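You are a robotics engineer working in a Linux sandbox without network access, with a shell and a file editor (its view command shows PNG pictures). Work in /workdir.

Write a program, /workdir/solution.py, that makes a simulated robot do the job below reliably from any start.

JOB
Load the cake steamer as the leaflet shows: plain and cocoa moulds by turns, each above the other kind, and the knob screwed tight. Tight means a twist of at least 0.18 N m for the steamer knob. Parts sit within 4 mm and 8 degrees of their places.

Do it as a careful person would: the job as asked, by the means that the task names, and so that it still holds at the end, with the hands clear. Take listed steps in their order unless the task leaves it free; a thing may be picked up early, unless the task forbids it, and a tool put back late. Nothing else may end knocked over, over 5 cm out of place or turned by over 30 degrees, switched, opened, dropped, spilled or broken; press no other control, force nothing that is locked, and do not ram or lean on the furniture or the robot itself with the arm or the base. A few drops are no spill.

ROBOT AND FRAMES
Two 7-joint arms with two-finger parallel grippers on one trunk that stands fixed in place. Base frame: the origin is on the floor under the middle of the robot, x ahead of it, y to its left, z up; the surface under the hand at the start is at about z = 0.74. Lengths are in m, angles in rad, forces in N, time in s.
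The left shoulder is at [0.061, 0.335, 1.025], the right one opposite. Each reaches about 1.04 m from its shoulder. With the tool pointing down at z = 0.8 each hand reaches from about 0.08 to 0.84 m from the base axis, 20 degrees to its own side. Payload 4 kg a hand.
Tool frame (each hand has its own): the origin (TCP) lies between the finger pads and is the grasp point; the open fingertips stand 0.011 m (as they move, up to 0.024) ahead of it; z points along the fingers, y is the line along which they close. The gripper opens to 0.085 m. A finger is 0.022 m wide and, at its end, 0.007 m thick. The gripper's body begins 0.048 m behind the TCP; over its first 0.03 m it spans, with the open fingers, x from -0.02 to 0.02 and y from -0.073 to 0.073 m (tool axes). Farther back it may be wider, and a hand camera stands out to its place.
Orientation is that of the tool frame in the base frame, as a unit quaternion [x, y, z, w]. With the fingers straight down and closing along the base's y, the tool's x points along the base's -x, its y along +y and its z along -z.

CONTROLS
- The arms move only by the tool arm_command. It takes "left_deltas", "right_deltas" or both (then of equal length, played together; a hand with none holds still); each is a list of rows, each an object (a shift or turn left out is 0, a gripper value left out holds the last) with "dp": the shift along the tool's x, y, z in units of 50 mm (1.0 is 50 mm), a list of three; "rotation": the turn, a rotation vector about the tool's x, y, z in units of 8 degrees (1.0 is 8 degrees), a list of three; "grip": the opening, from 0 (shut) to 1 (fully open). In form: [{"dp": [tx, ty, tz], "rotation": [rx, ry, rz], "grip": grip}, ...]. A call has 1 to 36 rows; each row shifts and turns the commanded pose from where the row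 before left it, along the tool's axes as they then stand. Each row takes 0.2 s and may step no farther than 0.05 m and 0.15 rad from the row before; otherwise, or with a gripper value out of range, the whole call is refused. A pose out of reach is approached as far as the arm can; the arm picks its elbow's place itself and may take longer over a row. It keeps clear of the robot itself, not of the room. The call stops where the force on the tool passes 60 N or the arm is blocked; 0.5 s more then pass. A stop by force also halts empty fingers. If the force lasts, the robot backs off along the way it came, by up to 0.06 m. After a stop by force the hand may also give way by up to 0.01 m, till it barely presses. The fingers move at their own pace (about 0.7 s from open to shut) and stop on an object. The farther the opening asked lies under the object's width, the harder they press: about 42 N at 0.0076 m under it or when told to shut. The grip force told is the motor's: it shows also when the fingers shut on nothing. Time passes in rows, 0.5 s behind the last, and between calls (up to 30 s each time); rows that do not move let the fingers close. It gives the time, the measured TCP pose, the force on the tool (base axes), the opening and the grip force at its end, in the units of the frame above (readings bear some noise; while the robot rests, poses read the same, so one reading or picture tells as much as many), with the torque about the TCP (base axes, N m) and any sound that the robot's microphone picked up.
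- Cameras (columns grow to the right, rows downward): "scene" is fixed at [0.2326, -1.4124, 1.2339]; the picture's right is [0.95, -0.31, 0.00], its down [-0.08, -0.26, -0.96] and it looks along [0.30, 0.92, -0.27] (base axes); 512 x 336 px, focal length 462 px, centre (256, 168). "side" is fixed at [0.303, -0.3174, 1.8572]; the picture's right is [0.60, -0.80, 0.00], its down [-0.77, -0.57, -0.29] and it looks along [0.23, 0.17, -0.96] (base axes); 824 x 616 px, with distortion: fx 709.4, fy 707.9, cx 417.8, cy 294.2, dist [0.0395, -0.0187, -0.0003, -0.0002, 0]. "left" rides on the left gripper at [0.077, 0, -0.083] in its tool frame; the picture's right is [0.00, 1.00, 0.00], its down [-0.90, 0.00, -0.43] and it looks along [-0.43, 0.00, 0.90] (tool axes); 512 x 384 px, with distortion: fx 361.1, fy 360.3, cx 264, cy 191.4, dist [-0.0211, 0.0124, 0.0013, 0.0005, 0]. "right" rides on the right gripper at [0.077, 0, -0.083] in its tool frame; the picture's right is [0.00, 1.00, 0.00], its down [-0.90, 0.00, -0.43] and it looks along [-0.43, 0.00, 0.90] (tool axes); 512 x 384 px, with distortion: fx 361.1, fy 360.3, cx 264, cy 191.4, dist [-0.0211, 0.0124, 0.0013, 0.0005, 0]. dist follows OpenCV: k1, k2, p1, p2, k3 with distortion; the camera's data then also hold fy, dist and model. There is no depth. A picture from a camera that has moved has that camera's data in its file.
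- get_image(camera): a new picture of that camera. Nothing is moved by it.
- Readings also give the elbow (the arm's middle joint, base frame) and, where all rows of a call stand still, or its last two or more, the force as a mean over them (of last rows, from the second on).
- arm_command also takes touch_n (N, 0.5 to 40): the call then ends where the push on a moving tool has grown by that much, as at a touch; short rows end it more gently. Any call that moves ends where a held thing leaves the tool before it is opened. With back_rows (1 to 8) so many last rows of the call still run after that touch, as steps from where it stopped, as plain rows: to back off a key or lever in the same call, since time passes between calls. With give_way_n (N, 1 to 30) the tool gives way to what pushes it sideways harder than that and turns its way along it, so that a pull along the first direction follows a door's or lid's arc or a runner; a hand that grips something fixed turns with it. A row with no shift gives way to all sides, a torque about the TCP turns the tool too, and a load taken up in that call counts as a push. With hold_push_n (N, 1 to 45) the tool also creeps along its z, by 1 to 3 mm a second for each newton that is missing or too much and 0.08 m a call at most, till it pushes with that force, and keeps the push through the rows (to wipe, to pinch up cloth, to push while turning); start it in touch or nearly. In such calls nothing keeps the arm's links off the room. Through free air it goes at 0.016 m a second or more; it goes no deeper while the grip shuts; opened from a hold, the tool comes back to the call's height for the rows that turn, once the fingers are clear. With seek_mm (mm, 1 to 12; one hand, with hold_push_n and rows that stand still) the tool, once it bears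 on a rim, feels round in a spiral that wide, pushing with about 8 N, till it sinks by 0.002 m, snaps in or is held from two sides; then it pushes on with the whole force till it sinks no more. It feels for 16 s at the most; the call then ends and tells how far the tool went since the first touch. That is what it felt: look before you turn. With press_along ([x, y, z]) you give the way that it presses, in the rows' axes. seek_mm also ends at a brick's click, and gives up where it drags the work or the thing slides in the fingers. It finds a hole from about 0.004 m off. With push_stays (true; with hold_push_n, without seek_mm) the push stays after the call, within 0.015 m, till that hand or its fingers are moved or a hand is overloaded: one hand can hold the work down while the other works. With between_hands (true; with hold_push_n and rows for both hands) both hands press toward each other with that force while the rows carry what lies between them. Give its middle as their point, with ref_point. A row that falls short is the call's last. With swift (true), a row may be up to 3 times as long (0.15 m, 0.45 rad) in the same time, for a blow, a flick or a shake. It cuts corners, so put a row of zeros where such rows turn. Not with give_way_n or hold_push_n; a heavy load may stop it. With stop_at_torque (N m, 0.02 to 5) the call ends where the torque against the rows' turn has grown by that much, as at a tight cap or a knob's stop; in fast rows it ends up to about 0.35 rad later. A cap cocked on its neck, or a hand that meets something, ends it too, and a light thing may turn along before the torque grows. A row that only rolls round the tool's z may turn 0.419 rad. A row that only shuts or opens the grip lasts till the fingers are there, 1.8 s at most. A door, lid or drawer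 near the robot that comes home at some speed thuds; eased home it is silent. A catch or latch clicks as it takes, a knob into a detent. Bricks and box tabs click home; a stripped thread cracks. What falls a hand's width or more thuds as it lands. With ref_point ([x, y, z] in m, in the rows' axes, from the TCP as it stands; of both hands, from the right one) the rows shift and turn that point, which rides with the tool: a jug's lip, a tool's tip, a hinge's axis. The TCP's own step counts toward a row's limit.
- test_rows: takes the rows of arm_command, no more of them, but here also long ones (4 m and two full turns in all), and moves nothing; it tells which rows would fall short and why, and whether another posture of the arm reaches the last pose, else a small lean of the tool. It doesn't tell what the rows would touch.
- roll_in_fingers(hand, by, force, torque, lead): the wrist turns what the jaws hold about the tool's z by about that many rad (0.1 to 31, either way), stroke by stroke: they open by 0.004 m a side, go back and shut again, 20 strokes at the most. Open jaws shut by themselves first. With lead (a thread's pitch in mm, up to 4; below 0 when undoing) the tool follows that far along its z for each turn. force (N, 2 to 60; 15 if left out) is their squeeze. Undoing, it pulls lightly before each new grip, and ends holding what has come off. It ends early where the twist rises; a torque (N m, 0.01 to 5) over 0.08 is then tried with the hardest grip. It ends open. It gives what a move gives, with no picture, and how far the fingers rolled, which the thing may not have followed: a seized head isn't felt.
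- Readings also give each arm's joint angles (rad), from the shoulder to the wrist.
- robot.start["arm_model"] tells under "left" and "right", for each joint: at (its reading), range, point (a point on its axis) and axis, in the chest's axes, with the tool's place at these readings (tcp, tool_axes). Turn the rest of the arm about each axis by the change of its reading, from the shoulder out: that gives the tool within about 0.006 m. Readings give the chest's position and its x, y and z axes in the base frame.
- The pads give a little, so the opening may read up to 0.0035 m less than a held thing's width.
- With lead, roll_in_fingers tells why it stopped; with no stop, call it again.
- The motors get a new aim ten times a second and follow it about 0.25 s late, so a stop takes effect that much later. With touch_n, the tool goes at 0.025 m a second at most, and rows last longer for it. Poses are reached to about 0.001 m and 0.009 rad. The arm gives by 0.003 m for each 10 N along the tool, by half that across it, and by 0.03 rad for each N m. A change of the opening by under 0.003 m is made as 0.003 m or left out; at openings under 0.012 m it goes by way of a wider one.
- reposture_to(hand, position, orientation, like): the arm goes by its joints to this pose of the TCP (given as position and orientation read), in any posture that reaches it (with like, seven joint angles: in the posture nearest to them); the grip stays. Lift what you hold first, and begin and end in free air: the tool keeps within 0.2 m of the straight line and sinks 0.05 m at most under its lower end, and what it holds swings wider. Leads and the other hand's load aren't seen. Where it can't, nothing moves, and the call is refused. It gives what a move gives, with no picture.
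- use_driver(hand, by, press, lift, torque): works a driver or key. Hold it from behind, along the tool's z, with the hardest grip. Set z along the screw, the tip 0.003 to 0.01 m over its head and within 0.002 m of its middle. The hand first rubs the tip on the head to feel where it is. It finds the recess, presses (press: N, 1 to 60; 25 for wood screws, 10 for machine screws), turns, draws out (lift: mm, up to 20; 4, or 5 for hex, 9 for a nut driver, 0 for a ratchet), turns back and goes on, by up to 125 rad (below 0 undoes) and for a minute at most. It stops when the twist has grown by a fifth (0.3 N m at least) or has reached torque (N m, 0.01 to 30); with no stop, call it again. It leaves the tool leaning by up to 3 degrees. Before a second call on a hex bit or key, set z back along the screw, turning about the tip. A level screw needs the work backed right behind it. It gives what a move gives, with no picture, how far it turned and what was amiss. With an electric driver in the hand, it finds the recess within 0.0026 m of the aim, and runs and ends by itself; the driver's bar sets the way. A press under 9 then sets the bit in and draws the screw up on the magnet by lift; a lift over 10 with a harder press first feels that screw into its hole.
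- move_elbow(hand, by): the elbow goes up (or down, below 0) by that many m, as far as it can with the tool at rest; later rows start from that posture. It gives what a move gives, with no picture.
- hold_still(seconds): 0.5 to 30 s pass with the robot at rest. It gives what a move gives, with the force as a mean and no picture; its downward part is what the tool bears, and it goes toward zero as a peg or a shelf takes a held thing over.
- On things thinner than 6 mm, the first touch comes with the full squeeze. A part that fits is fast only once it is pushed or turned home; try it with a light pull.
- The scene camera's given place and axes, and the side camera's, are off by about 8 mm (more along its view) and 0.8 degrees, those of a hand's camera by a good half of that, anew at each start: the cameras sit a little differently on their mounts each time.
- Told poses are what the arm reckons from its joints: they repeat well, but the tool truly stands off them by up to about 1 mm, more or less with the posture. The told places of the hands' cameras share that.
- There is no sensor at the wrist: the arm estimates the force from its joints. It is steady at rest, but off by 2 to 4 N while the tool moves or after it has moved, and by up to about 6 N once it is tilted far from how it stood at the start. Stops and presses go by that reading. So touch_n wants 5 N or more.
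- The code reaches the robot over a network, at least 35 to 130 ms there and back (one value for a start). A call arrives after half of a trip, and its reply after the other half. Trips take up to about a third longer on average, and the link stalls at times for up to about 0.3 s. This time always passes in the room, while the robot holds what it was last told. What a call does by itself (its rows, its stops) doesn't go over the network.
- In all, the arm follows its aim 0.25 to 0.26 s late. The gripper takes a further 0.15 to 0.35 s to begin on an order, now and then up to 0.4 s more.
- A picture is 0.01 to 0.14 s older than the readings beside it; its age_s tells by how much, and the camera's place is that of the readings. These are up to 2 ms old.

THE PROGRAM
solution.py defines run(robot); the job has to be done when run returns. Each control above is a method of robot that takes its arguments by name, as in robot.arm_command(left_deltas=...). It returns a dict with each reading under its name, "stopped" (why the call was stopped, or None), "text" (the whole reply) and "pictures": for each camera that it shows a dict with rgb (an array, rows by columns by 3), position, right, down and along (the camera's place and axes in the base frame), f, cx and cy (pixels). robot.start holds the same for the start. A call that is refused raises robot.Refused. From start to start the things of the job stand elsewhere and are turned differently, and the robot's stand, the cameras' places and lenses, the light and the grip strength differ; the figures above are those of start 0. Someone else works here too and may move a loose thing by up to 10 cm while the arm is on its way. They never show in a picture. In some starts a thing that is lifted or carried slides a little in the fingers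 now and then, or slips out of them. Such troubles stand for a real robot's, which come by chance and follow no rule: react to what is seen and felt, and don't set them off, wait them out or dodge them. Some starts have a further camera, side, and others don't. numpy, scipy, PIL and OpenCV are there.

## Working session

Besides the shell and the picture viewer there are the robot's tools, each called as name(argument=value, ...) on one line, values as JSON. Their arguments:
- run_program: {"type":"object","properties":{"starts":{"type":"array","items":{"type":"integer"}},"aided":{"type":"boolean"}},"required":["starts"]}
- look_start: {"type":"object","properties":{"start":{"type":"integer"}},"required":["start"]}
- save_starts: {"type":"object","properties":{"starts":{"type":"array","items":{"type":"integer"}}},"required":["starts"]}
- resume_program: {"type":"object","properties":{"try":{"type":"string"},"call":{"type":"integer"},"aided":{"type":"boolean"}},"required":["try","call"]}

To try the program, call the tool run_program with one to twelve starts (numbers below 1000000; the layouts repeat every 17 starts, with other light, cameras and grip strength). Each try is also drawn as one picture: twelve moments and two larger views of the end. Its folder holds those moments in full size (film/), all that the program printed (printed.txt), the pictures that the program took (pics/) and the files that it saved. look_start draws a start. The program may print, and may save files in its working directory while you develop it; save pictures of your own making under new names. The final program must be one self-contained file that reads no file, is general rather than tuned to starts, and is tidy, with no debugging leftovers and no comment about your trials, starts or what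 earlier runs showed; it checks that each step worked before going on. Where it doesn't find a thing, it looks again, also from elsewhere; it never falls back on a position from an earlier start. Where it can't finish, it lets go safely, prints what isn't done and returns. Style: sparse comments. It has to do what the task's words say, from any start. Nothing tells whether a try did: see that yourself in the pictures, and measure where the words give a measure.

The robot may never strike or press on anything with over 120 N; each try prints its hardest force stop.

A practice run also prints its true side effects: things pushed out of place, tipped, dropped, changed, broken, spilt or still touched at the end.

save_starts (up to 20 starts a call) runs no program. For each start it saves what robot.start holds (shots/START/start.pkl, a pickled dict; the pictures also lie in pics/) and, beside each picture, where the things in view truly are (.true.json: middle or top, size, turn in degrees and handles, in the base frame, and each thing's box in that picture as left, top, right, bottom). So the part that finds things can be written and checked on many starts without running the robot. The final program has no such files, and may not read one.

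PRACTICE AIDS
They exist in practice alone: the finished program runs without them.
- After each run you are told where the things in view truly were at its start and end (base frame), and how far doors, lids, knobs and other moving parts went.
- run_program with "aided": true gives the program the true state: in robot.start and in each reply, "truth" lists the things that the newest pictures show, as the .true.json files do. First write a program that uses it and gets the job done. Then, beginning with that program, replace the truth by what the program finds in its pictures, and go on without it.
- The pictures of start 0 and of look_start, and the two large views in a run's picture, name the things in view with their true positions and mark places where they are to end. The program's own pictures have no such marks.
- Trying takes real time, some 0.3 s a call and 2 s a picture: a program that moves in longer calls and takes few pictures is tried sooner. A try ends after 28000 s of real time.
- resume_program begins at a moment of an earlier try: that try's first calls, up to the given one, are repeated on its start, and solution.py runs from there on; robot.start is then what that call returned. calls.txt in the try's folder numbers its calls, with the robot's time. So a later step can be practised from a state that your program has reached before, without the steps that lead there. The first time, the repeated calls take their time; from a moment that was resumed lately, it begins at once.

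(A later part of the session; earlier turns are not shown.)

View /workdir/v/side0.jpg

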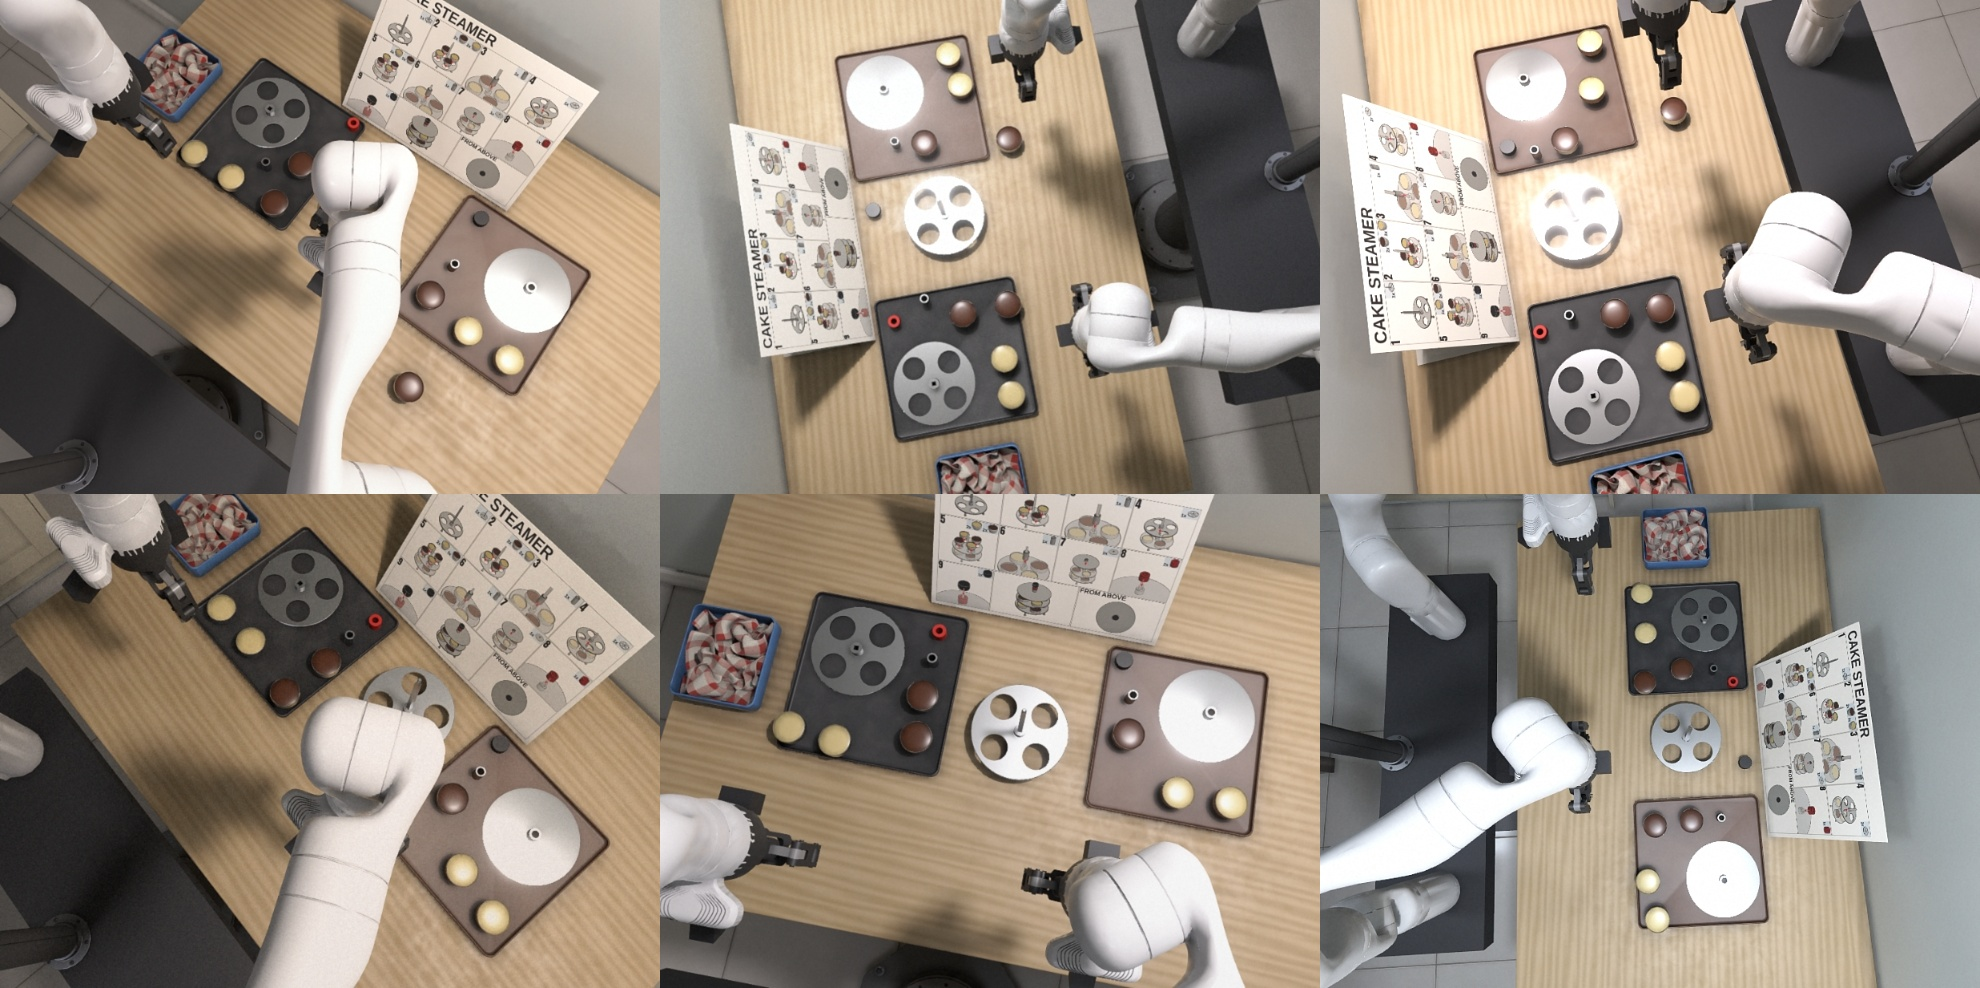

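```bash
cd /workdir; tail -n +86 truth_all.txt | sed 's/batter mould//; s/\[0.054, 0.054, 0.033\]//' | cut -c1-130
```

```text
    black baking tray [0.665, 0.26, 0.746] [0.29, 0.3, 0.012] -90.0 0 [0.74, 0.752] 
    cocoa  [0.557, 0.14, 0.76]  -97.0 0 [0.744, 0.777] 
    cocoa  [0.565, -0.205, 0.76]  -90.0 0 [0.744, 0.777] 
    cocoa  [0.65, -0.198, 0.76]  -90.0 0 [0.744, 0.777] 
    cocoa  [0.65, 0.168, 0.76]  -90.0 0 [0.744, 0.777] 
    drip cover [0.717, -0.335, 0.757] [0.17, 0.17, 0.026] -90.0 0 [0.744, 0.77] 
    grip sleeve [0.775, 0.134, 0.754] [0.024, 0.024, 0.02] -116.0 0 [0.744, 0.764] 
    plain  [0.543, -0.328, 0.76]  0.0 0 [0.744, 0.777] 
    plain  [0.56, -0.41, 0.76]  -58.0 0 [0.744, 0.777] 
    plain  [0.56, 0.371, 0.76]  -59.0 0 [0.744, 0.777] 
    plain  [0.565, 0.265, 0.76]  -90.0 0 [0.744, 0.777] 
    spacer tube [0.72, -0.195, 0.761] [0.018, 0.018, 0.034] -90.0 0 [0.744, 0.778] 
    spacer tube [0.728, 0.166, 0.761] [0.018, 0.018, 0.034] 83.0 0 [0.744, 0.778] 
    steamer knob [0.791, -0.067, 0.749] [0.032, 0.032, 0.018] 140.0 0 [0.74, 0.758] 
    steamer stand [0.65, -0.001, 0.834] [0.17, 0.17, 0.189] -89.0 0 [0.74, 0.929] 
    steamer tier [0.717, 0.305, 0.753] [0.17, 0.17, 0.018] -90.0 0 [0.744, 0.762] 
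== 6 ['scene', 'right', 'left', 'side'] [0.4226, 0.1804, 1.0838] [0.4368, -0.1436, 1.1056] [0.0002, 0.0001, 1.0247] [1.0, 0.0, 0.0
    black baking tray [0.66, 0.224, 0.746] [0.29, 0.3, 0.012] -90.0 0 [0.74, 0.752] 
    cocoa  [0.485, -0.298, 0.756]  -66.0 0 [0.74, 0.773] 
    cocoa  [0.56, 0.139, 0.76]  -90.0 0 [0.744, 0.777] 
    cocoa  [0.636, 0.108, 0.76]  -62.0 0 [0.744, 0.777] 
    cocoa  [0.642, -0.259, 0.76]  -90.0 0 [0.744, 0.777] 
    drip cover [0.708, -0.396, 0.757] [0.17, 0.17, 0.026] -90.0 0 [0.744, 0.77] 
    grip sleeve [0.789, -0.083, 0.75] [0.024, 0.024, 0.02] 8.0 0 [0.74, 0.76] 
    plain  [0.531, -0.446, 0.76]  -14.0 0 [0.744, 0.777] 
    plain  [0.56, 0.229, 0.76]  -90.0 0 [0.744, 0.777] 
    plain  [0.56, 0.319, 0.76]  -90.0 0 [0.744, 0.777] 
    plain  [0.566, -0.366, 0.76]  4.0 0 [0.744, 0.777] 
    spacer tube [0.704, 0.105, 0.761] [0.018, 0.018, 0.034] -173.0 0 [0.744, 0.778] 
    spacer tube [0.712, -0.256, 0.761] [0.018, 0.018, 0.034] -90.0 0 [0.744, 0.778] 
    steamer knob [0.777, -0.252, 0.753] [0.032, 0.032, 0.018] 55.0 0 [0.744, 0.762] 
    steamer stand [0.603, -0.083, 0.834] [0.17, 0.17, 0.189] 91.0 0 [0.74, 0.929] 
    steamer tier [0.712, 0.269, 0.753] [0.17, 0.17, 0.018] -90.0 0 [0.744, 0.762] 
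== 7 ['scene', 'right', 'left', 'side'] [0.4191, 0.1888, 1.1185] [0.4292, -0.1655, 1.0618] [-0.0002, 0.0, 1.0248] [1.0, 0.0004, 0.
    brown baking tray [0.615, -0.34, 0.746] [0.29, 0.3, 0.012] -90.0 0 [0.74, 0.752] 
    cocoa  [0.359, -0.259, 0.756]  -87.0 0 [0.74, 0.773] 
    cocoa  [0.525, 0.112, 0.76]  21.0 0 [0.744, 0.777] 
    cocoa  [0.6, -0.248, 0.76]  -90.0 0 [0.744, 0.777] 
    cocoa  [0.615, 0.111, 0.76]  -163.0 0 [0.744, 0.777] 
    drip cover [0.667, -0.385, 0.757] [0.17, 0.17, 0.026] -90.0 0 [0.744, 0.77] 
    grip sleeve [0.727, 0.115, 0.754] [0.024, 0.024, 0.02] -90.0 0 [0.744, 0.764] 
    plain  [0.489, -0.461, 0.76]  148.0 0 [0.744, 0.777] 
    plain  [0.497, 0.32, 0.76]  78.0 0 [0.744, 0.777] 
    plain  [0.515, -0.345, 0.76]  -90.0 0 [0.744, 0.777] 
    plain  [0.515, 0.215, 0.76]  -90.0 0 [0.744, 0.777] 
    spacer tube [0.67, 0.115, 0.761] [0.018, 0.018, 0.034] -90.0 0 [0.744, 0.778] 
    spacer tube [0.689, -0.263, 0.761] [0.018, 0.018, 0.034] 138.0 0 [0.744, 0.778] 
    steamer knob [0.727, -0.213, 0.753] [0.032, 0.032, 0.018] -26.0 0 [0.744, 0.762] 
    steamer stand [0.542, -0.058, 0.834] [0.17, 0.17, 0.189] 81.0 0 [0.74, 0.929] 
    steamer tier [0.667, 0.255, 0.753] [0.17, 0.17, 0.018] -90.0 0 [0.744, 0.762] 
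== 8 ['scene', 'right', 'left', 'side'] [0.4649, 0.2816, 1.0529] [0.5187, -0.1615, 1.0315] [0.0, 0.0, 1.0247] [1.0, 0.0004, 0.0]
    brown baking tray [0.715, -0.24, 0.746] [0.29, 0.3, 0.012] -90.0 0 [0.74, 0.752] 
    cocoa  [0.499, -0.13, 0.756]  52.0 0 [0.74, 0.773] 
    cocoa  [0.615, 0.225, 0.76]  -90.0 0 [0.744, 0.777] 
    cocoa  [0.7, 0.218, 0.76]  -90.0 0 [0.744, 0.777] 
    cocoa  [0.716, -0.149, 0.76]  73.0 0 [0.744, 0.777] 
    drip cover [0.767, -0.285, 0.757] [0.17, 0.17, 0.026] -90.0 0 [0.744, 0.77] 
    grip sleeve [0.842, 0.237, 0.754] [0.024, 0.024, 0.02] -121.0 0 [0.744, 0.764] 
    plain  [0.593, -0.359, 0.76]  5.0 0 [0.744, 0.777] 
    plain  [0.593, 0.322, 0.76]  108.0 0 [0.744, 0.777] 
    plain  [0.615, -0.245, 0.76]  -90.0 0 [0.744, 0.777] 
    plain  [0.615, 0.405, 0.76]  -90.0 0 [0.744, 0.777] 
    spacer tube [0.77, 0.215, 0.761] [0.018, 0.018, 0.034] -90.0 0 [0.744, 0.778] 
    spacer tube [0.781, -0.131, 0.761] [0.018, 0.018, 0.034] -69.0 0 [0.744, 0.778] 
    steamer knob [0.827, -0.145, 0.753] [0.032, 0.032, 0.018] -90.0 0 [0.744, 0.762] 
    steamer stand [0.627, 0.032, 0.834] [0.17, 0.17, 0.189] -73.0 0 [0.74, 0.929] 
    steamer tier [0.767, 0.355, 0.753] [0.17, 0.17, 0.018] -90.0 0 [0.744, 0.762] 
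== 9 ['scene', 'right', 'left', 'side'] [0.4298, 0.1628, 1.104] [0.4938, -0.2268, 1.0565] [0.0, -0.0, 1.0248] [1.0, 0.0, 0.0]
    brown baking tray [0.665, -0.34, 0.746] [0.29, 0.3, 0.012] -90.0 0 [0.74, 0.752] 
    cocoa  [0.434, -0.228, 0.756]  53.0 0 [0.74, 0.773] 
    cocoa  [0.544, 0.113, 0.76]  -43.0 0 [0.744, 0.777] 
    cocoa  [0.65, -0.248, 0.76]  -90.0 0 [0.744, 0.777] 
    cocoa  [0.65, 0.118, 0.76]  -90.0 0 [0.744, 0.777] 
    drip cover [0.717, -0.385, 0.757] [0.17, 0.17, 0.026] -90.0 0 [0.744, 0.77] 
    grip sleeve [0.793, 0.042, 0.75] [0.024, 0.024, 0.02] -176.0 0 [0.74, 0.76] 
    plain  [0.557, 0.23, 0.76]  29.0 0 [0.744, 0.777] 
    plain  [0.565, -0.435, 0.76]  -90.0 0 [0.744, 0.777] 
    plain  [0.565, -0.345, 0.76]  -90.0 0 [0.744, 0.777] 
    plain  [0.571, 0.322, 0.76]  -139.0 0 [0.744, 0.777] 
    spacer tube [0.701, 0.088, 0.761] [0.018, 0.018, 0.034] -145.0 0 [0.744, 0.778] 
    spacer tube [0.708, -0.233, 0.761] [0.018, 0.018, 0.034] 53.0 0 [0.744, 0.778] 
    steamer knob [0.777, -0.245, 0.753] [0.032, 0.032, 0.018] -90.0 0 [0.744, 0.762] 
    steamer stand [0.652, -0.051, 0.834] [0.17, 0.17, 0.189] -84.0 0 [0.74, 0.929] 
    steamer tier [0.717, 0.255, 0.753] [0.17, 0.17, 0.018] -90.0 0 [0.744, 0.762] 
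== 10 ['scene', 'right', 'left', 'side'] [0.4323, 0.1558, 1.0894] [0.4937, -0.2277, 1.0675] [-0.0, -0.0001, 1.0248] [1.0, 0.0004, 
    brown baking tray [0.603, -0.398, 0.746] [0.29, 0.3, 0.012] -87.0 0 [0.74, 0.752] 
    cocoa  [0.498, -0.319, 0.76]  -87.0 0 [0.744, 0.777] 
    cocoa  [0.515, 0.075, 0.76]  -90.0 0 [0.744, 0.777] 
    cocoa  [0.582, -0.307, 0.76]  -87.0 0 [0.744, 0.777] 
    cocoa  [0.611, 0.05, 0.76]  44.0 0 [0.744, 0.777] 
    drip cover [0.657, -0.44, 0.757] [0.17, 0.17, 0.026] -87.0 0 [0.744, 0.77] 
    grip sleeve [0.737, 0.002, 0.75] [0.024, 0.024, 0.02] -107.0 0 [0.74, 0.76] 
    plain  [0.483, -0.506, 0.76]  173.0 0 [0.744, 0.777] 
    plain  [0.486, -0.395, 0.76]  -173.0 0 [0.744, 0.777] 
    plain  [0.515, 0.165, 0.76]  -90.0 0 [0.744, 0.777] 
    plain  [0.525, 0.242, 0.76]  -31.0 0 [0.744, 0.777] 
    spacer tube [0.678, 0.089, 0.761] [0.018, 0.018, 0.034] 7.0 0 [0.744, 0.778] 
    spacer tube [0.689, -0.297, 0.761] [0.018, 0.018, 0.034] -77.0 0 [0.744, 0.778] 
    steamer knob [0.737, -0.186, 0.749] [0.032, 0.032, 0.018] 73.0 0 [0.74, 0.758] 
    steamer stand [0.601, -0.125, 0.834] [0.17, 0.17, 0.189] -94.0 0 [0.74, 0.929] 
    steamer tier [0.667, 0.205, 0.753] [0.17, 0.17, 0.018] -90.0 0 [0.744, 0.762] 
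== 11 ['scene', 'right', 'left', 'side'] [0.4823, 0.2494, 1.0385] [0.442, -0.1267, 1.1033] [0.0, 0.0, 1.0248] [1.0, 0.0, 0.0]
    black baking tray [0.608, 0.228, 0.746] [0.29, 0.3, 0.012] -90.0 0 [0.74, 0.752] 
    cocoa  [0.488, 0.151, 0.76]  103.0 0 [0.744, 0.777] 
    cocoa  [0.515, -0.255, 0.76]  -90.0 0 [0.744, 0.777] 
    cocoa  [0.593, 0.136, 0.76]  -90.0 0 [0.744, 0.777] 
    cocoa  [0.6, -0.248, 0.76]  -90.0 0 [0.744, 0.777] 
    drip cover [0.667, -0.385, 0.757] [0.17, 0.17, 0.026] -90.0 0 [0.744, 0.77] 
    grip sleeve [0.739, -0.017, 0.75] [0.024, 0.024, 0.02] -88.0 0 [0.74, 0.76] 
    plain  [0.508, 0.234, 0.76]  -90.0 0 [0.744, 0.777] 
    plain  [0.509, 0.324, 0.76]  -90.0 0 [0.744, 0.777] 
    plain  [0.515, -0.435, 0.76]  -90.0 0 [0.744, 0.777] 
    plain  [0.515, -0.345, 0.76]  -90.0 0 [0.744, 0.777] 
    spacer tube [0.663, 0.133, 0.761] [0.018, 0.018, 0.034] -90.0 0 [0.744, 0.778] 
    spacer tube [0.685, -0.218, 0.761] [0.018, 0.018, 0.034] 156.0 0 [0.744, 0.778] 
    steamer knob [0.727, -0.245, 0.753] [0.032, 0.032, 0.018] -90.0 0 [0.744, 0.762] 
    steamer stand [0.617, -0.09, 0.834] [0.17, 0.17, 0.189] -90.0 0 [0.74, 0.929] 
    steamer tier [0.669, 0.285, 0.753] [0.17, 0.17, 0.018] 175.0 0 [0.744, 0.762] 
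== 12 ['scene', 'right', 'left', 'side'] [0.4844, 0.246, 1.0162] [0.4495, -0.0959, 1.1058] [0.0, 0.0, 1.0248] [1.0, 0.0, 0.0]
    black baking tray [0.615, 0.26, 0.746] [0.29, 0.3, 0.012] -90.0 0 [0.74, 0.752] 
    cocoa  [0.515, 0.175, 0.76]  -90.0 0 [0.744, 0.777] 
    cocoa  [0.52, -0.175, 0.76]  99.0 0 [0.744, 0.777] 
    cocoa  [0.6, -0.198, 0.76]  -90.0 0 [0.744, 0.777] 
    cocoa  [0.618, 0.147, 0.76]  123.0 0 [0.744, 0.777] 
    drip cover [0.667, -0.335, 0.757] [0.17, 0.17, 0.026] -90.0 0 [0.744, 0.77] 
    grip sleeve [0.727, 0.165, 0.754] [0.024, 0.024, 0.02] -90.0 0 [0.744, 0.764] 
    plain  [0.496, -0.404, 0.76]  149.0 0 [0.744, 0.777] 
    plain  [0.5, -0.292, 0.76]  -79.0 0 [0.744, 0.777] 
    plain  [0.515, 0.265, 0.76]  -90.0 0 [0.744, 0.777] 
    plain  [0.515, 0.355, 0.76]  -90.0 0 [0.744, 0.777] 
    spacer tube [0.677, -0.224, 0.761] [0.018, 0.018, 0.034] 93.0 0 [0.744, 0.778] 
    spacer tube [0.681, 0.15, 0.761] [0.018, 0.018, 0.034] -43.0 0 [0.744, 0.778] 
    steamer knob [0.727, -0.195, 0.753] [0.032, 0.032, 0.018] -90.0 0 [0.744, 0.762] 
    steamer stand [0.625, -0.013, 0.834] [0.17, 0.17, 0.189] -98.0 0 [0.74, 0.929] 
    steamer tier [0.667, 0.305, 0.753] [0.17, 0.17, 0.018] -90.0 0 [0.744, 0.762] 
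== 13 ['scene', 'right', 'left', 'side'] [0.4875, 0.2404, 1.0228] [0.4427, -0.1247, 1.089] [0.0001, -0.0001, 1.0248] [1.0, 0.0004,
    black baking tray [0.715, 0.26, 0.746] [0.29, 0.3, 0.012] -90.0 0 [0.74, 0.752] 
    cocoa  [0.529, -0.187, 0.756]  -38.0 0 [0.74, 0.773] 
    cocoa  [0.615, 0.175, 0.76]  -90.0 0 [0.744, 0.777] 
    cocoa  [0.7, -0.198, 0.76]  -90.0 0 [0.744, 0.777] 
    cocoa  [0.7, 0.168, 0.76]  -90.0 0 [0.744, 0.777] 
    drip cover [0.767, -0.335, 0.757] [0.17, 0.17, 0.026] -90.0 0 [0.744, 0.77] 
    grip sleeve [0.827, 0.165, 0.754] [0.024, 0.024, 0.02] -90.0 0 [0.744, 0.764] 
    plain  [0.589, 0.362, 0.76]  -130.0 0 [0.744, 0.777] 
    plain  [0.606, -0.293, 0.76]  67.0 0 [0.744, 0.777] 
    plain  [0.615, -0.385, 0.76]  -90.0 0 [0.744, 0.777] 
    plain  [0.615, 0.265, 0.76]  -90.0 0 [0.744, 0.777] 
    spacer tube [0.644, -0.215, 0.761] [0.018, 0.018, 0.034] 131.0 0 [0.744, 0.778] 
    spacer tube [0.785, 0.143, 0.761] [0.018, 0.018, 0.034] -143.0 0 [0.744, 0.778] 
    steamer knob [0.827, -0.195, 0.753] [0.032, 0.032, 0.018] -90.0 0 [0.744, 0.762] 
    steamer stand [0.646, 0.002, 0.834] [0.17, 0.17, 0.189] 97.0 0 [0.74, 0.929] 
    steamer tier [0.767, 0.305, 0.753] [0.17, 0.17, 0.018] -90.0 0 [0.744, 0.762] 
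== 14 ['scene', 'right', 'left', 'side'] [0.4673, 0.2776, 1.045] [0.4314, -0.1582, 1.0748] [-0.0, -0.0002, 1.0249] [1.0, 0.0004, 0
    black baking tray [0.665, 0.21, 0.746] [0.29, 0.3, 0.012] -90.0 0 [0.74, 0.752] 
    cocoa  [0.544, 0.131, 0.76]  -35.0 0 [0.744, 0.777] 
    cocoa  [0.555, -0.245, 0.76]  -65.0 0 [0.744, 0.777] 
    cocoa  [0.65, -0.248, 0.76]  -90.0 0 [0.744, 0.777] 
    cocoa  [0.66, 0.099, 0.76]  132.0 0 [0.744, 0.777] 
    drip cover [0.717, -0.385, 0.757] [0.17, 0.17, 0.026] -90.0 0 [0.744, 0.77] 
    grip sleeve [0.777, 0.094, 0.754] [0.024, 0.024, 0.02] 123.0 0 [0.744, 0.764] 
    plain  [0.552, -0.34, 0.76]  38.0 0 [0.744, 0.777] 
    plain  [0.556, 0.232, 0.76]  9.0 0 [0.744, 0.777] 
    plain  [0.565, 0.305, 0.76]  -90.0 0 [0.744, 0.777] 
    plain  [0.579, -0.445, 0.76]  -95.0 0 [0.744, 0.777] 
    spacer tube [0.72, 0.115, 0.761] [0.018, 0.018, 0.034] -90.0 0 [0.744, 0.778] 
    spacer tube [0.726, -0.228, 0.761] [0.018, 0.018, 0.034] 147.0 0 [0.744, 0.778] 
    steamer knob [0.787, -0.232, 0.753] [0.032, 0.032, 0.018] -55.0 0 [0.744, 0.762] 
    steamer stand [0.619, -0.061, 0.834] [0.17, 0.17, 0.189] 84.0 0 [0.74, 0.929] 
    steamer tier [0.717, 0.255, 0.753] [0.17, 0.17, 0.018] -90.0 0 [0.744, 0.762] 
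== 15 ['scene', 'right', 'left', 'side'] [0.4732, 0.2674, 1.0572] [0.4295, -0.1641, 1.084] [0.0, 0.0001, 1.0248] [1.0, 0.0004, 0.0
    black baking tray [0.615, 0.21, 0.746] [0.29, 0.3, 0.012] -90.0 0 [0.74, 0.752] 
    cocoa  [0.424, -0.212, 0.756]  149.0 0 [0.74, 0.773] 
    cocoa  [0.515, 0.125, 0.76]  -90.0 0 [0.744, 0.777] 
    cocoa  [0.6, 0.118, 0.76]  -90.0 0 [0.744, 0.777] 
    cocoa  [0.639, -0.24, 0.76]  -70.0 0 [0.744, 0.777] 
    drip cover [0.667, -0.385, 0.757] [0.17, 0.17, 0.026] -90.0 0 [0.744, 0.77] 
    grip sleeve [0.727, 0.115, 0.754] [0.024, 0.024, 0.02] -90.0 0 [0.744, 0.764] 
    plain  [0.497, 0.218, 0.76]  -93.0 0 [0.744, 0.777] 
    plain  [0.503, -0.452, 0.76]  139.0 0 [0.744, 0.777] 
    plain  [0.522, 0.329, 0.76]  -134.0 0 [0.744, 0.777] 
    plain  [0.533, -0.342, 0.76]  -9.0 0 [0.744, 0.777] 
    spacer tube [0.548, -0.257, 0.761] [0.018, 0.018, 0.034] 119.0 0 [0.744, 0.778] 
    spacer tube [0.67, 0.115, 0.761] [0.018, 0.018, 0.034] -90.0 0 [0.744, 0.778] 
    steamer knob [0.734, -0.14, 0.749] [0.032, 0.032, 0.018] -41.0 0 [0.74, 0.758] 
    steamer stand [0.601, -0.061, 0.834] [0.17, 0.17, 0.189] -93.0 0 [0.74, 0.929] 
    steamer tier [0.667, 0.255, 0.753] [0.17, 0.17, 0.018] -90.0 0 [0.744, 0.762] 
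== 16 ['scene', 'right', 'left', 'side'] [0.4673, 0.2773, 1.0702] [0.4457, -0.1136, 1.0674] [0.0002, 0.0001, 1.0248] [1.0, 0.0, 0.
    black baking tray [0.615, 0.21, 0.746] [0.29, 0.3, 0.012] -90.0 0 [0.74, 0.752] 
    cocoa  [0.495, -0.229, 0.76]  -10.0 0 [0.744, 0.777] 
    cocoa  [0.515, 0.125, 0.76]  -90.0 0 [0.744, 0.777] 
    cocoa  [0.579, -0.236, 0.76]  102.0 0 [0.744, 0.777] 
    cocoa  [0.6, 0.118, 0.76]  -90.0 0 [0.744, 0.777] 
    drip cover [0.667, -0.385, 0.757] [0.17, 0.17, 0.026] -90.0 0 [0.744, 0.77] 
    grip sleeve [0.732, 0.107, 0.754] [0.024, 0.024, 0.02] 46.0 0 [0.744, 0.764] 
    plain  [0.49, 0.321, 0.76]  0.0 0 [0.744, 0.777] 
    plain  [0.515, -0.435, 0.76]  -90.0 0 [0.744, 0.777] 
    plain  [0.515, -0.345, 0.76]  -90.0 0 [0.744, 0.777] 
    plain  [0.515, 0.215, 0.76]  -90.0 0 [0.744, 0.777] 
    spacer tube [0.662, -0.253, 0.761] [0.018, 0.018, 0.034] -31.0 0 [0.744, 0.778] 
    spacer tube [0.687, 0.107, 0.761] [0.018, 0.018, 0.034] 32.0 0 [0.744, 0.778] 
    steamer knob [0.727, -0.245, 0.753] [0.032, 0.032, 0.018] -90.0 0 [0.744, 0.762] 
    steamer stand [0.555, -0.049, 0.834] [0.17, 0.17, 0.189] 5.0 0 [0.74, 0.929] 
    steamer tier [0.667, 0.255, 0.753] [0.17, 0.17, 0.018] -90.0 0 [0.744, 0.762] 
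```

View /workdir/v/side6.jpg

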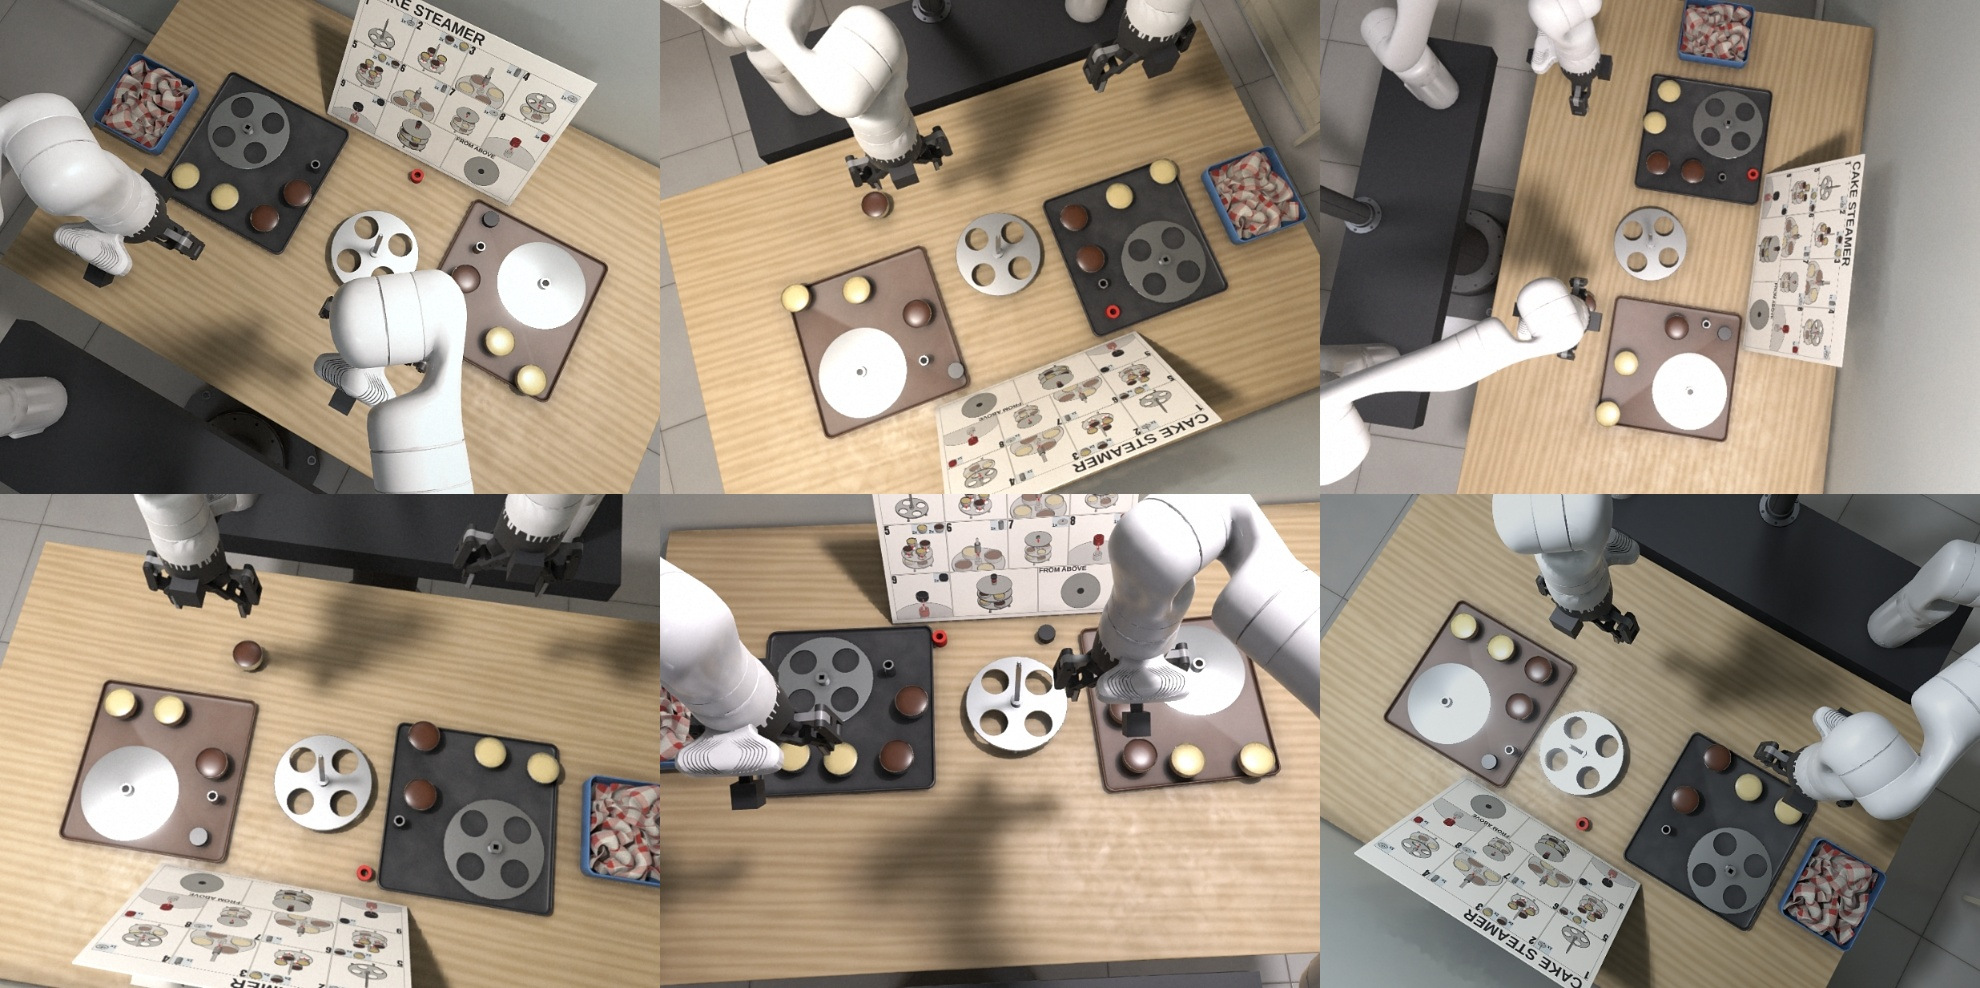

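View /workdir/v/side12.jpg

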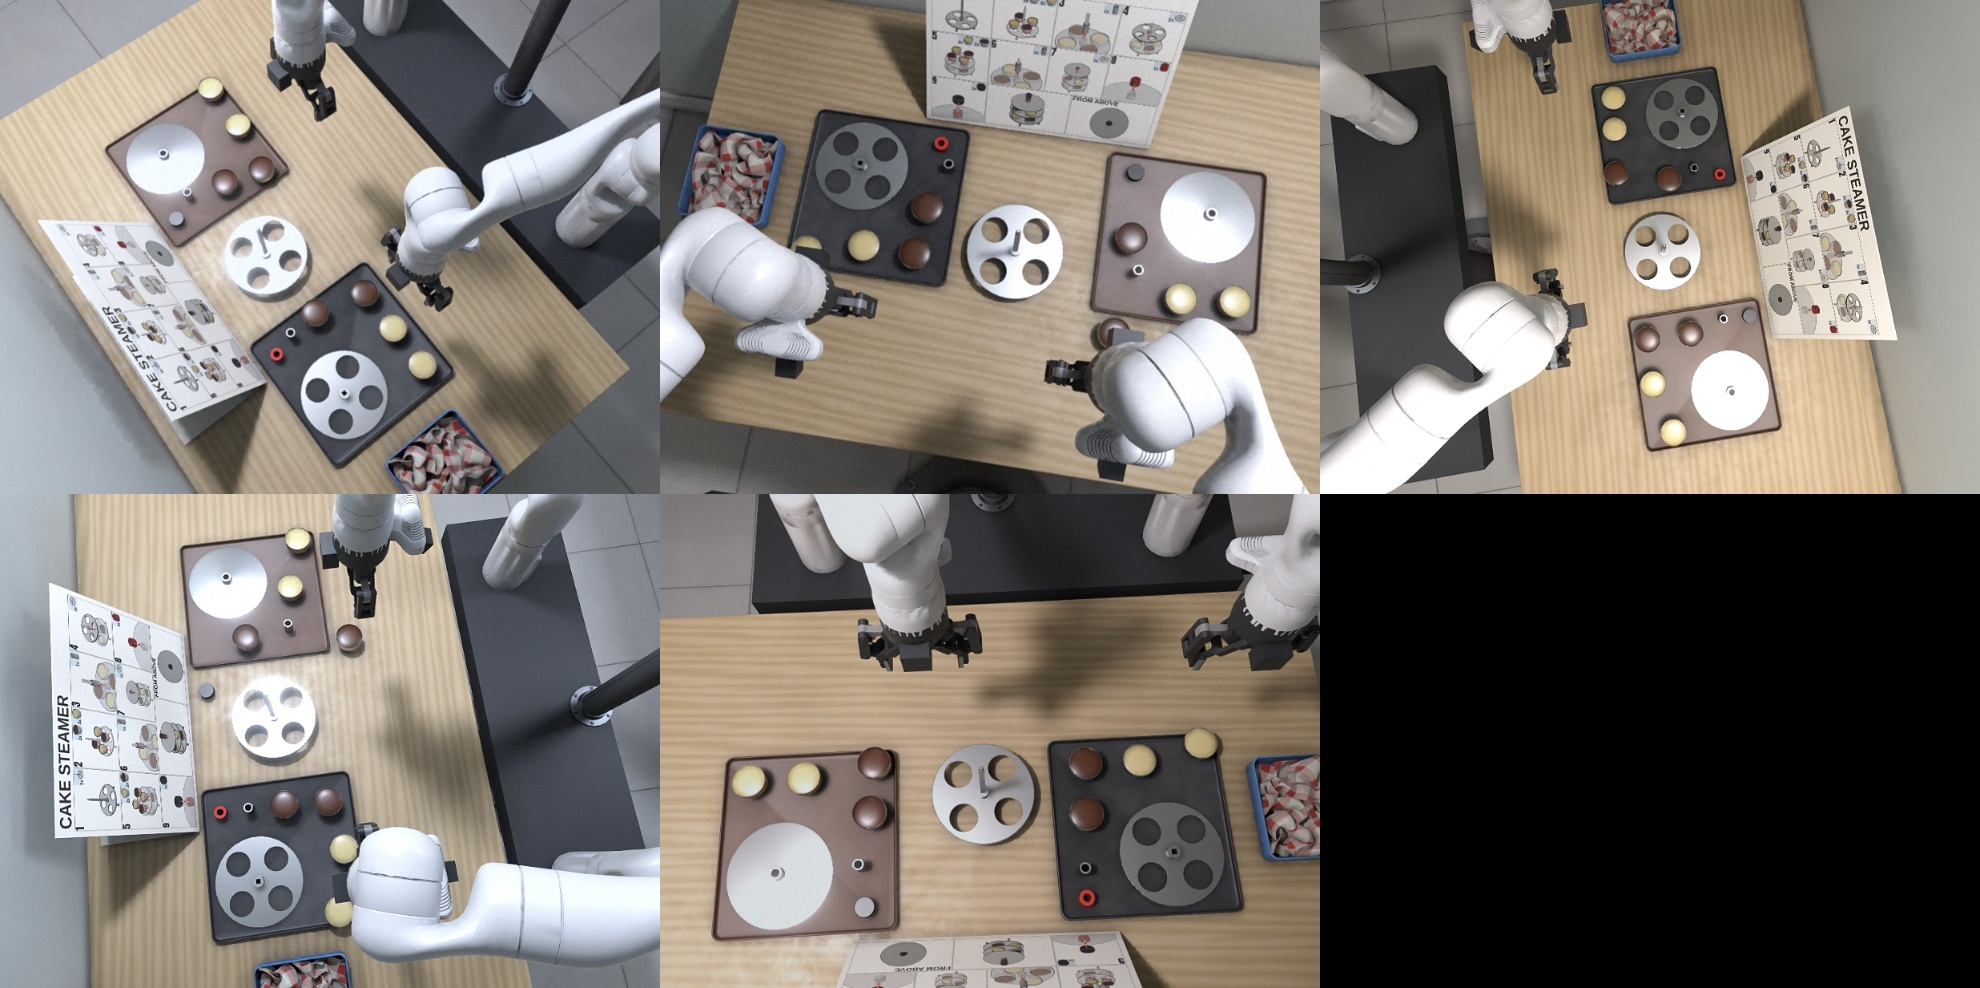

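```bash
cd /workdir; cat > explore_lib.py <<'EOF'
import numpy as np, cv2, pickle
from scipy.spatial.transform import Rotation as Rot

DOWN = np.array([[-1., 0, 0], [0, 1, 0], [0, 0, -1]])
def rz(a): return Rot.from_rotvec([0, 0, a]).as_matrix()
def ry(a): return Rot.from_rotvec([0, a, 0]).as_matrix()
def rx(a): return Rot.from_rotvec([a, 0, 0]).as_matrix()

class Bot:
    def __init__(s, robot):
        s.r = robot; s.last = robot.start; s.n = 0
    def pose(s, h):
        return np.array(s.last[h + '_position']), Rot.from_quat(s.last[h + '_orientation']).as_matrix()
    def rows(s, p0, R0, p1, R1, step=0.045, rstep=0.14, grip=None):
        rv = Rot.from_matrix(R0.T @ R1).as_rotvec()
        n = max(1, int(np.ceil(max(np.linalg.norm(p1 - p0) / step, np.linalg.norm(rv) / rstep))))
        out = []
        for i in range(n):
            Ri = R0 @ Rot.from_rotvec(rv * i / n).as_matrix()
            row = {'dp': list(map(float, Ri.T @ (p1 - p0) / n / 0.05)), 'rotation': list(map(float, rv / n / np.radians(8)))}
            if grip is not None: row['grip'] = float(grip)
            out.append(row)
        return out
    def cmd(s, h, rows, **kw):
        for i in range(0, len(rows), 36):
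            s.last = s.r.arm_command(**{h + '_deltas': rows[i:i + 36]}, **kw)
            if s.last['stopped']: print('STOP', s.last['stopped']); break
        return s.last
    def go(s, h, p, R=None, step=0.045, grip=None, **kw):
        p0, R0 = s.pose(h)
        if R is None: R = R0
        s.cmd(h, s.rows(p0, R0, np.array(p, float), R, step, grip=grip), **kw)
        p1, R1 = s.pose(h)
        print('go', h, np.round(p, 4), 'err mm', np.round((p1 - p) * 1000, 1), 'rot', round(Rot.from_matrix(R.T @ R1).magnitude(), 4), 'F', s.last[h + '_contact_force'], 'w', s.last[h + '_grip_width'], s.last[h + '_gripper_force'], 't', s.last['t'])
        return s.last
    def grip(s, h, w):
        s.cmd(h, [{'grip': float(w / 0.085)}])
        print('grip', w, s.last[h + '_grip_width'], s.last[h + '_gripper_force'], s.last[h + '_contact_force'], s.last['t'])
    def look(s, h, target, dist, pitch, yaw=0.):
        R = rz(yaw) @ ry(-pitch) @ DOWN
        cam = np.array(target) - dist * (R @ np.array([-0.43, 0, 0.903]))
        s.go(h, cam - R @ np.array([0.077, 0, -0.083]), R)
        return s.pic(h)
    def pic(s, c):
        r = s.r.get_image(camera=c)
        s.n += 1
        pickle.dump(r, open(f'x{s.n:03d}_{c}.pkl', 'wb'))
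        return r
EOF
cat explore_lib.py > solution.py; cat >> solution.py <<'EOF'

def run(robot):
    b = Bot(robot)
    print([m for m in dir(robot) if not m.startswith('_')])
    r = b.go('left', [0.40, 0.35, 1.1], DOWN)
    print(r['text']); print(list(r.keys()), list(r['pictures']))
    b.go('right', [0.5, -0.2, 1.1], DOWN)
    r = b.look('right', [0.90, -0.16, 0.87], 0.40, np.radians(25))
    print(r['text']); print(list(r.keys()))
    for z, x in ((0.95, 0.95), (0.87, 0.90)):
        for y in (-0.26, -0.16, -0.06):
            b.look('right', [x, y, z], 0.24, np.radians(18))
    b.look('right', [0.86, -0.06, 0.79], 0.26, np.radians(5))
    b.look('right', [0.86, -0.06, 0.79], 0.40, np.radians(5))
    b.look('right', [0.86, -0.26, 0.79], 0.40, np.radians(5))
    b.look('right', [0.86, -0.26, 0.79], 0.26, np.radians(5))
EOF
```

```text
(no output)
```

run_program(starts=[0], aided=true)

```text
start 0: the program ran to its end; ended at 21 s after 24 calls; force stops 0; side effects: none; picture: runs/002_start0/film.png
truly, at the start (base frame, m): steamer stand middle [0.646, -0.144, 0.834], turned 4.0 degrees; steamer tier middle [0.717, 0.155, 0.753], turned -90.0 degrees; drip cover middle [0.71, -0.498, 0.757], turned 79.0 degrees; spacer tube middle [0.61, 0.08, 0.761], turned 85.0 degrees; spacer tube middle [0.659, -0.353, 0.761], turned 180.0 degrees; grip sleeve middle [0.796, -0.01, 0.754], turned 80.0 degrees; plain batter mould middle [0.542, 0.116, 0.76], turned -164.0 degrees; cocoa batter mould middle [0.55, 0.011, 0.76], turned 135.0 degrees; cocoa batter mould middle [0.65, 0.018, 0.76], turned -90.0 degrees; plain batter mould middle [0.539, 0.212, 0.76], turned -11.0 degrees; cocoa batter mould middle [0.58, -0.349, 0.76], turned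 161.0 degrees; plain batter mould middle [0.565, -0.535, 0.76], turned -90.0 degrees; plain batter mould middle [0.565, -0.445, 0.76], turned -90.0 degrees; cocoa batter mould middle [0.413, -0.412, 0.756], turned -82.0 degrees; steamer knob middle [0.777, -0.345, 0.753], turned -90.0 degrees; brown baking tray middle [0.665, -0.44, 0.746], turned -90.0 degrees
truly, at the end (base frame, m): steamer stand middle [0.646, -0.144, 0.834], turned 4.0 degrees; steamer tier middle [0.717, 0.155, 0.753], turned -90.0 degrees; drip cover middle [0.71, -0.498, 0.757], turned 79.0 degrees; spacer tube middle [0.61, 0.08, 0.761], turned 85.0 degrees; spacer tube middle [0.659, -0.353, 0.761], turned 180.0 degrees; grip sleeve middle [0.796, -0.01, 0.754], turned 80.0 degrees; plain batter mould middle [0.542, 0.116, 0.76], turned -164.0 degrees; cocoa batter mould middle [0.55, 0.011, 0.76], turned 135.0 degrees; cocoa batter mould middle [0.65, 0.018, 0.76], turned -90.0 degrees; plain batter mould middle [0.539, 0.212, 0.76], turned -11.0 degrees; cocoa batter mould middle [0.58, -0.349, 0.76], turned 161.0 degrees; plain batter mould middle [0.565, -0.535, 0.76], turned -90.0 degrees; plain batter mould middle [0.565, -0.445, 0.76], turned -90.0 degrees; cocoa batter mould middle [0.413, -0.412, 0.756], turned -82.0 degrees; steamer knob middle [0.777, -0.345, 0.753], turned -90.0 degrees; steamer leaflet middle [0.922, -0.168, 0.873], turned -90.0 degrees
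rque: [0.05, -0.31, -0.04]
left_grip_width: 0.0851
left_gripper_force: 0.0
left_joint angles: [-0.948, 0.154, -1.023, 1.595, 0.133, 1.464, 3.056]
left_elbow: [0.0878, 0.383, 1.4412]
right_position: [0.4991, -0.2129, 1.0204]
right_orientation: [-0.002, 1.0, 0.0, -0.001]
right_contact_force: [-1.1, 0.4, 1.4]
right_torque: [-0.02, -0.15, -0.18]
right_grip_width: 0.0851
right_gripper_force: 0.0
right_joint angles: [-0.26, 0.494, -0.824, 1.459, 0.365, 1.347, 2.56]
right_elbow: [0.247, -0.3869, 1.3971]
left joints allow a turn about the tool's z of: [0.0, -6.109]
chest position: [-0.0001, -0.0001, 1.0248]
chest axes: [[1.0, 0.0, 0.0], [0.0, 1.0, 0.0], [0.0, 0.0, 1.0]]
['stopped', 'text', 't', 'left_position', 'left_orientation', 'left_contact_force', 'left_torque', 'left_grip_width', 'left_gripper_force', 'left_joint angles', 'left_elbow', 'right_position', 'right_orientation', 'right_contact_force', 'right_torque', 'right_grip_width', 'right_gripper_force', 'right_joint angles', 'right_elbow', "left joints allow a turn about the tool's z of", 'chest position', 'chest axes', 'truth', 'pictures'] []
go right [ 0.5 -0.2  1.1] err mm [-0.7 -0.1  0.2] rot 0.004 F [1.1, -1.7, 0.9] w 0.0851 0.1 t 3.3
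go right [ 0.6963 -0.16    1.082 ] err mm [ 1.4 -0.8  0.8] rot 0.0103 F [-0.2, -1.3, 0.7] w 0.0851 0.0 t 4.9
taken
['stopped', 'text', 'taken', 'truth', 'pictures']
go right [ 0.8838 -0.26    1.0691] err mm [-68.6  36.4   3.7] rot 0.052 F [-0.2, -1.9, 0.1] w 0.0851 0.1 t 7.3
go right [ 0.8838 -0.16    1.0691] err mm [-67.7 -62.4   3.2] rot 0.054 F [-1.0, -2.8, 0.8] w 0.0851 0.0 t 8.2
go right [ 0.8838 -0.06    1.0691] err mm [ -67.1 -158.1    2.3] rot 0.056 F [1.2, -0.5, 1.6] w 0.0851 0.2 t 9.1
go right [ 0.8338 -0.26    0.9891] err mm [-0.1  0.1  0.7] rot 0.003 F [0.9, -1.1, -0.2] w 0.0851 0.1 t 10.5
go right [ 0.8338 -0.16    0.9891] err mm [ -1.  -33.   -0.6] rot 0.0094 F [0.0, -0.7, -0.5] w 0.0851 0.2 t 11.8
go right [ 0.8338 -0.06    0.9891] err mm [  -3.3 -111.8   -1.5] rot 0.0139 F [-0.4, -1.1, 0.0] w 0.0851 0.0 t 12.9
go right [ 0.8121 -0.06    0.9382] err mm [  16.7 -106.8   47. ] rot 0.2362 F [0.9, 0.1, -1.0] w 0.0851 0.0 t 14.0
go right [ 0.7411 -0.06    1.0589] err mm [  80.4 -100.5  -68.5] rot 0.2241 F [0.9, -1.7, -0.7] w 0.0851 0.1 t 15.0
go right [ 0.7411 -0.26    1.0589] err mm [-1.1  2.9 -2.2] rot 0.0178 F [1.4, -0.8, -0.9] w 0.0851 0.1 t 19.6
go right [ 0.8121 -0.26    0.9382] err mm [-72.4   2.4 117.9] rot 0.0147 F [1.8, -0.3, -0.6] w 0.0851 0.0 t 20.5
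```

```bash
cd /workdir; ls runs/002_start0 runs/002_start0/pics | head -80; cat runs/002_start0/calls.txt | cut -c1-400; head -12 runs/002_start0/printed.txt
```

```text
runs/002_start0:
calls.txt
film
film.png
pics
printed.txt
solution.py
x001_right.pkl
x002_right.pkl
x003_right.pkl
x004_right.pkl
x005_right.pkl
x006_right.pkl
x007_right.pkl
x008_right.pkl
x009_right.pkl
x010_right.pkl
x011_right.pkl

runs/002_start0/pics:
000_left.json
000_left.png
000_right.json
000_right.png
000_scene.json
000_scene.png
000_side.json
000_side.png
004_right.json
004_right.png
007_right.json
007_right.png
009_right.json
009_right.png
011_right.json
011_right.png
014_right.json
014_right.png
016_right.json
016_right.png
018_right.json
018_right.png
020_right.json
020_right.png
022_right.json
022_right.png
025_right.json
025_right.png
027_right.json
027_right.png
1 2.4 s arm_command
2 3.3 s arm_command
3 4.9 s arm_command
4 5.1 s get_image
5 7.3 s arm_command
6 7.4 s get_image
7 8.2 s arm_command
8 8.2 s get_image
9 9.1 s arm_command
10 9.2 s get_image
11 10.5 s arm_command
12 10.6 s get_image
13 11.8 s arm_command
14 11.8 s get_image
15 12.9 s arm_command
16 13.0 s get_image
17 14.0 s arm_command
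18 14.0 s get_image
19 15.0 s arm_command
20 15.1 s get_image
21 19.6 s arm_command
22 19.7 s get_image
23 20.5 s arm_command
24 20.6 s get_image
['Refused', 'start']
go left [0.4  0.35 1.1 ] err mm [-0.4  0.1  0. ] rot 0.0028 F [-0.5, 0.9, 2.4] w 0.0851 0.0 t 2.4
t: 2.4
left_position: [0.3996, 0.3501, 1.1]
left_orientation: [-0.001, 1.0, 0.0, 0.001]
left_contact_force: [-0.5, 0.9, 2.4]
left_torque: [0.05, -0.31, -0.04]
left_grip_width: 0.0851
left_gripper_force: 0.0
left_joint angles: [-0.948, 0.154, -1.023, 1.595, 0.133, 1.464, 3.056]
left_elbow: [0.0878, 0.383, 1.4412]
right_position: [0.4991, -0.2129, 1.0204]
```

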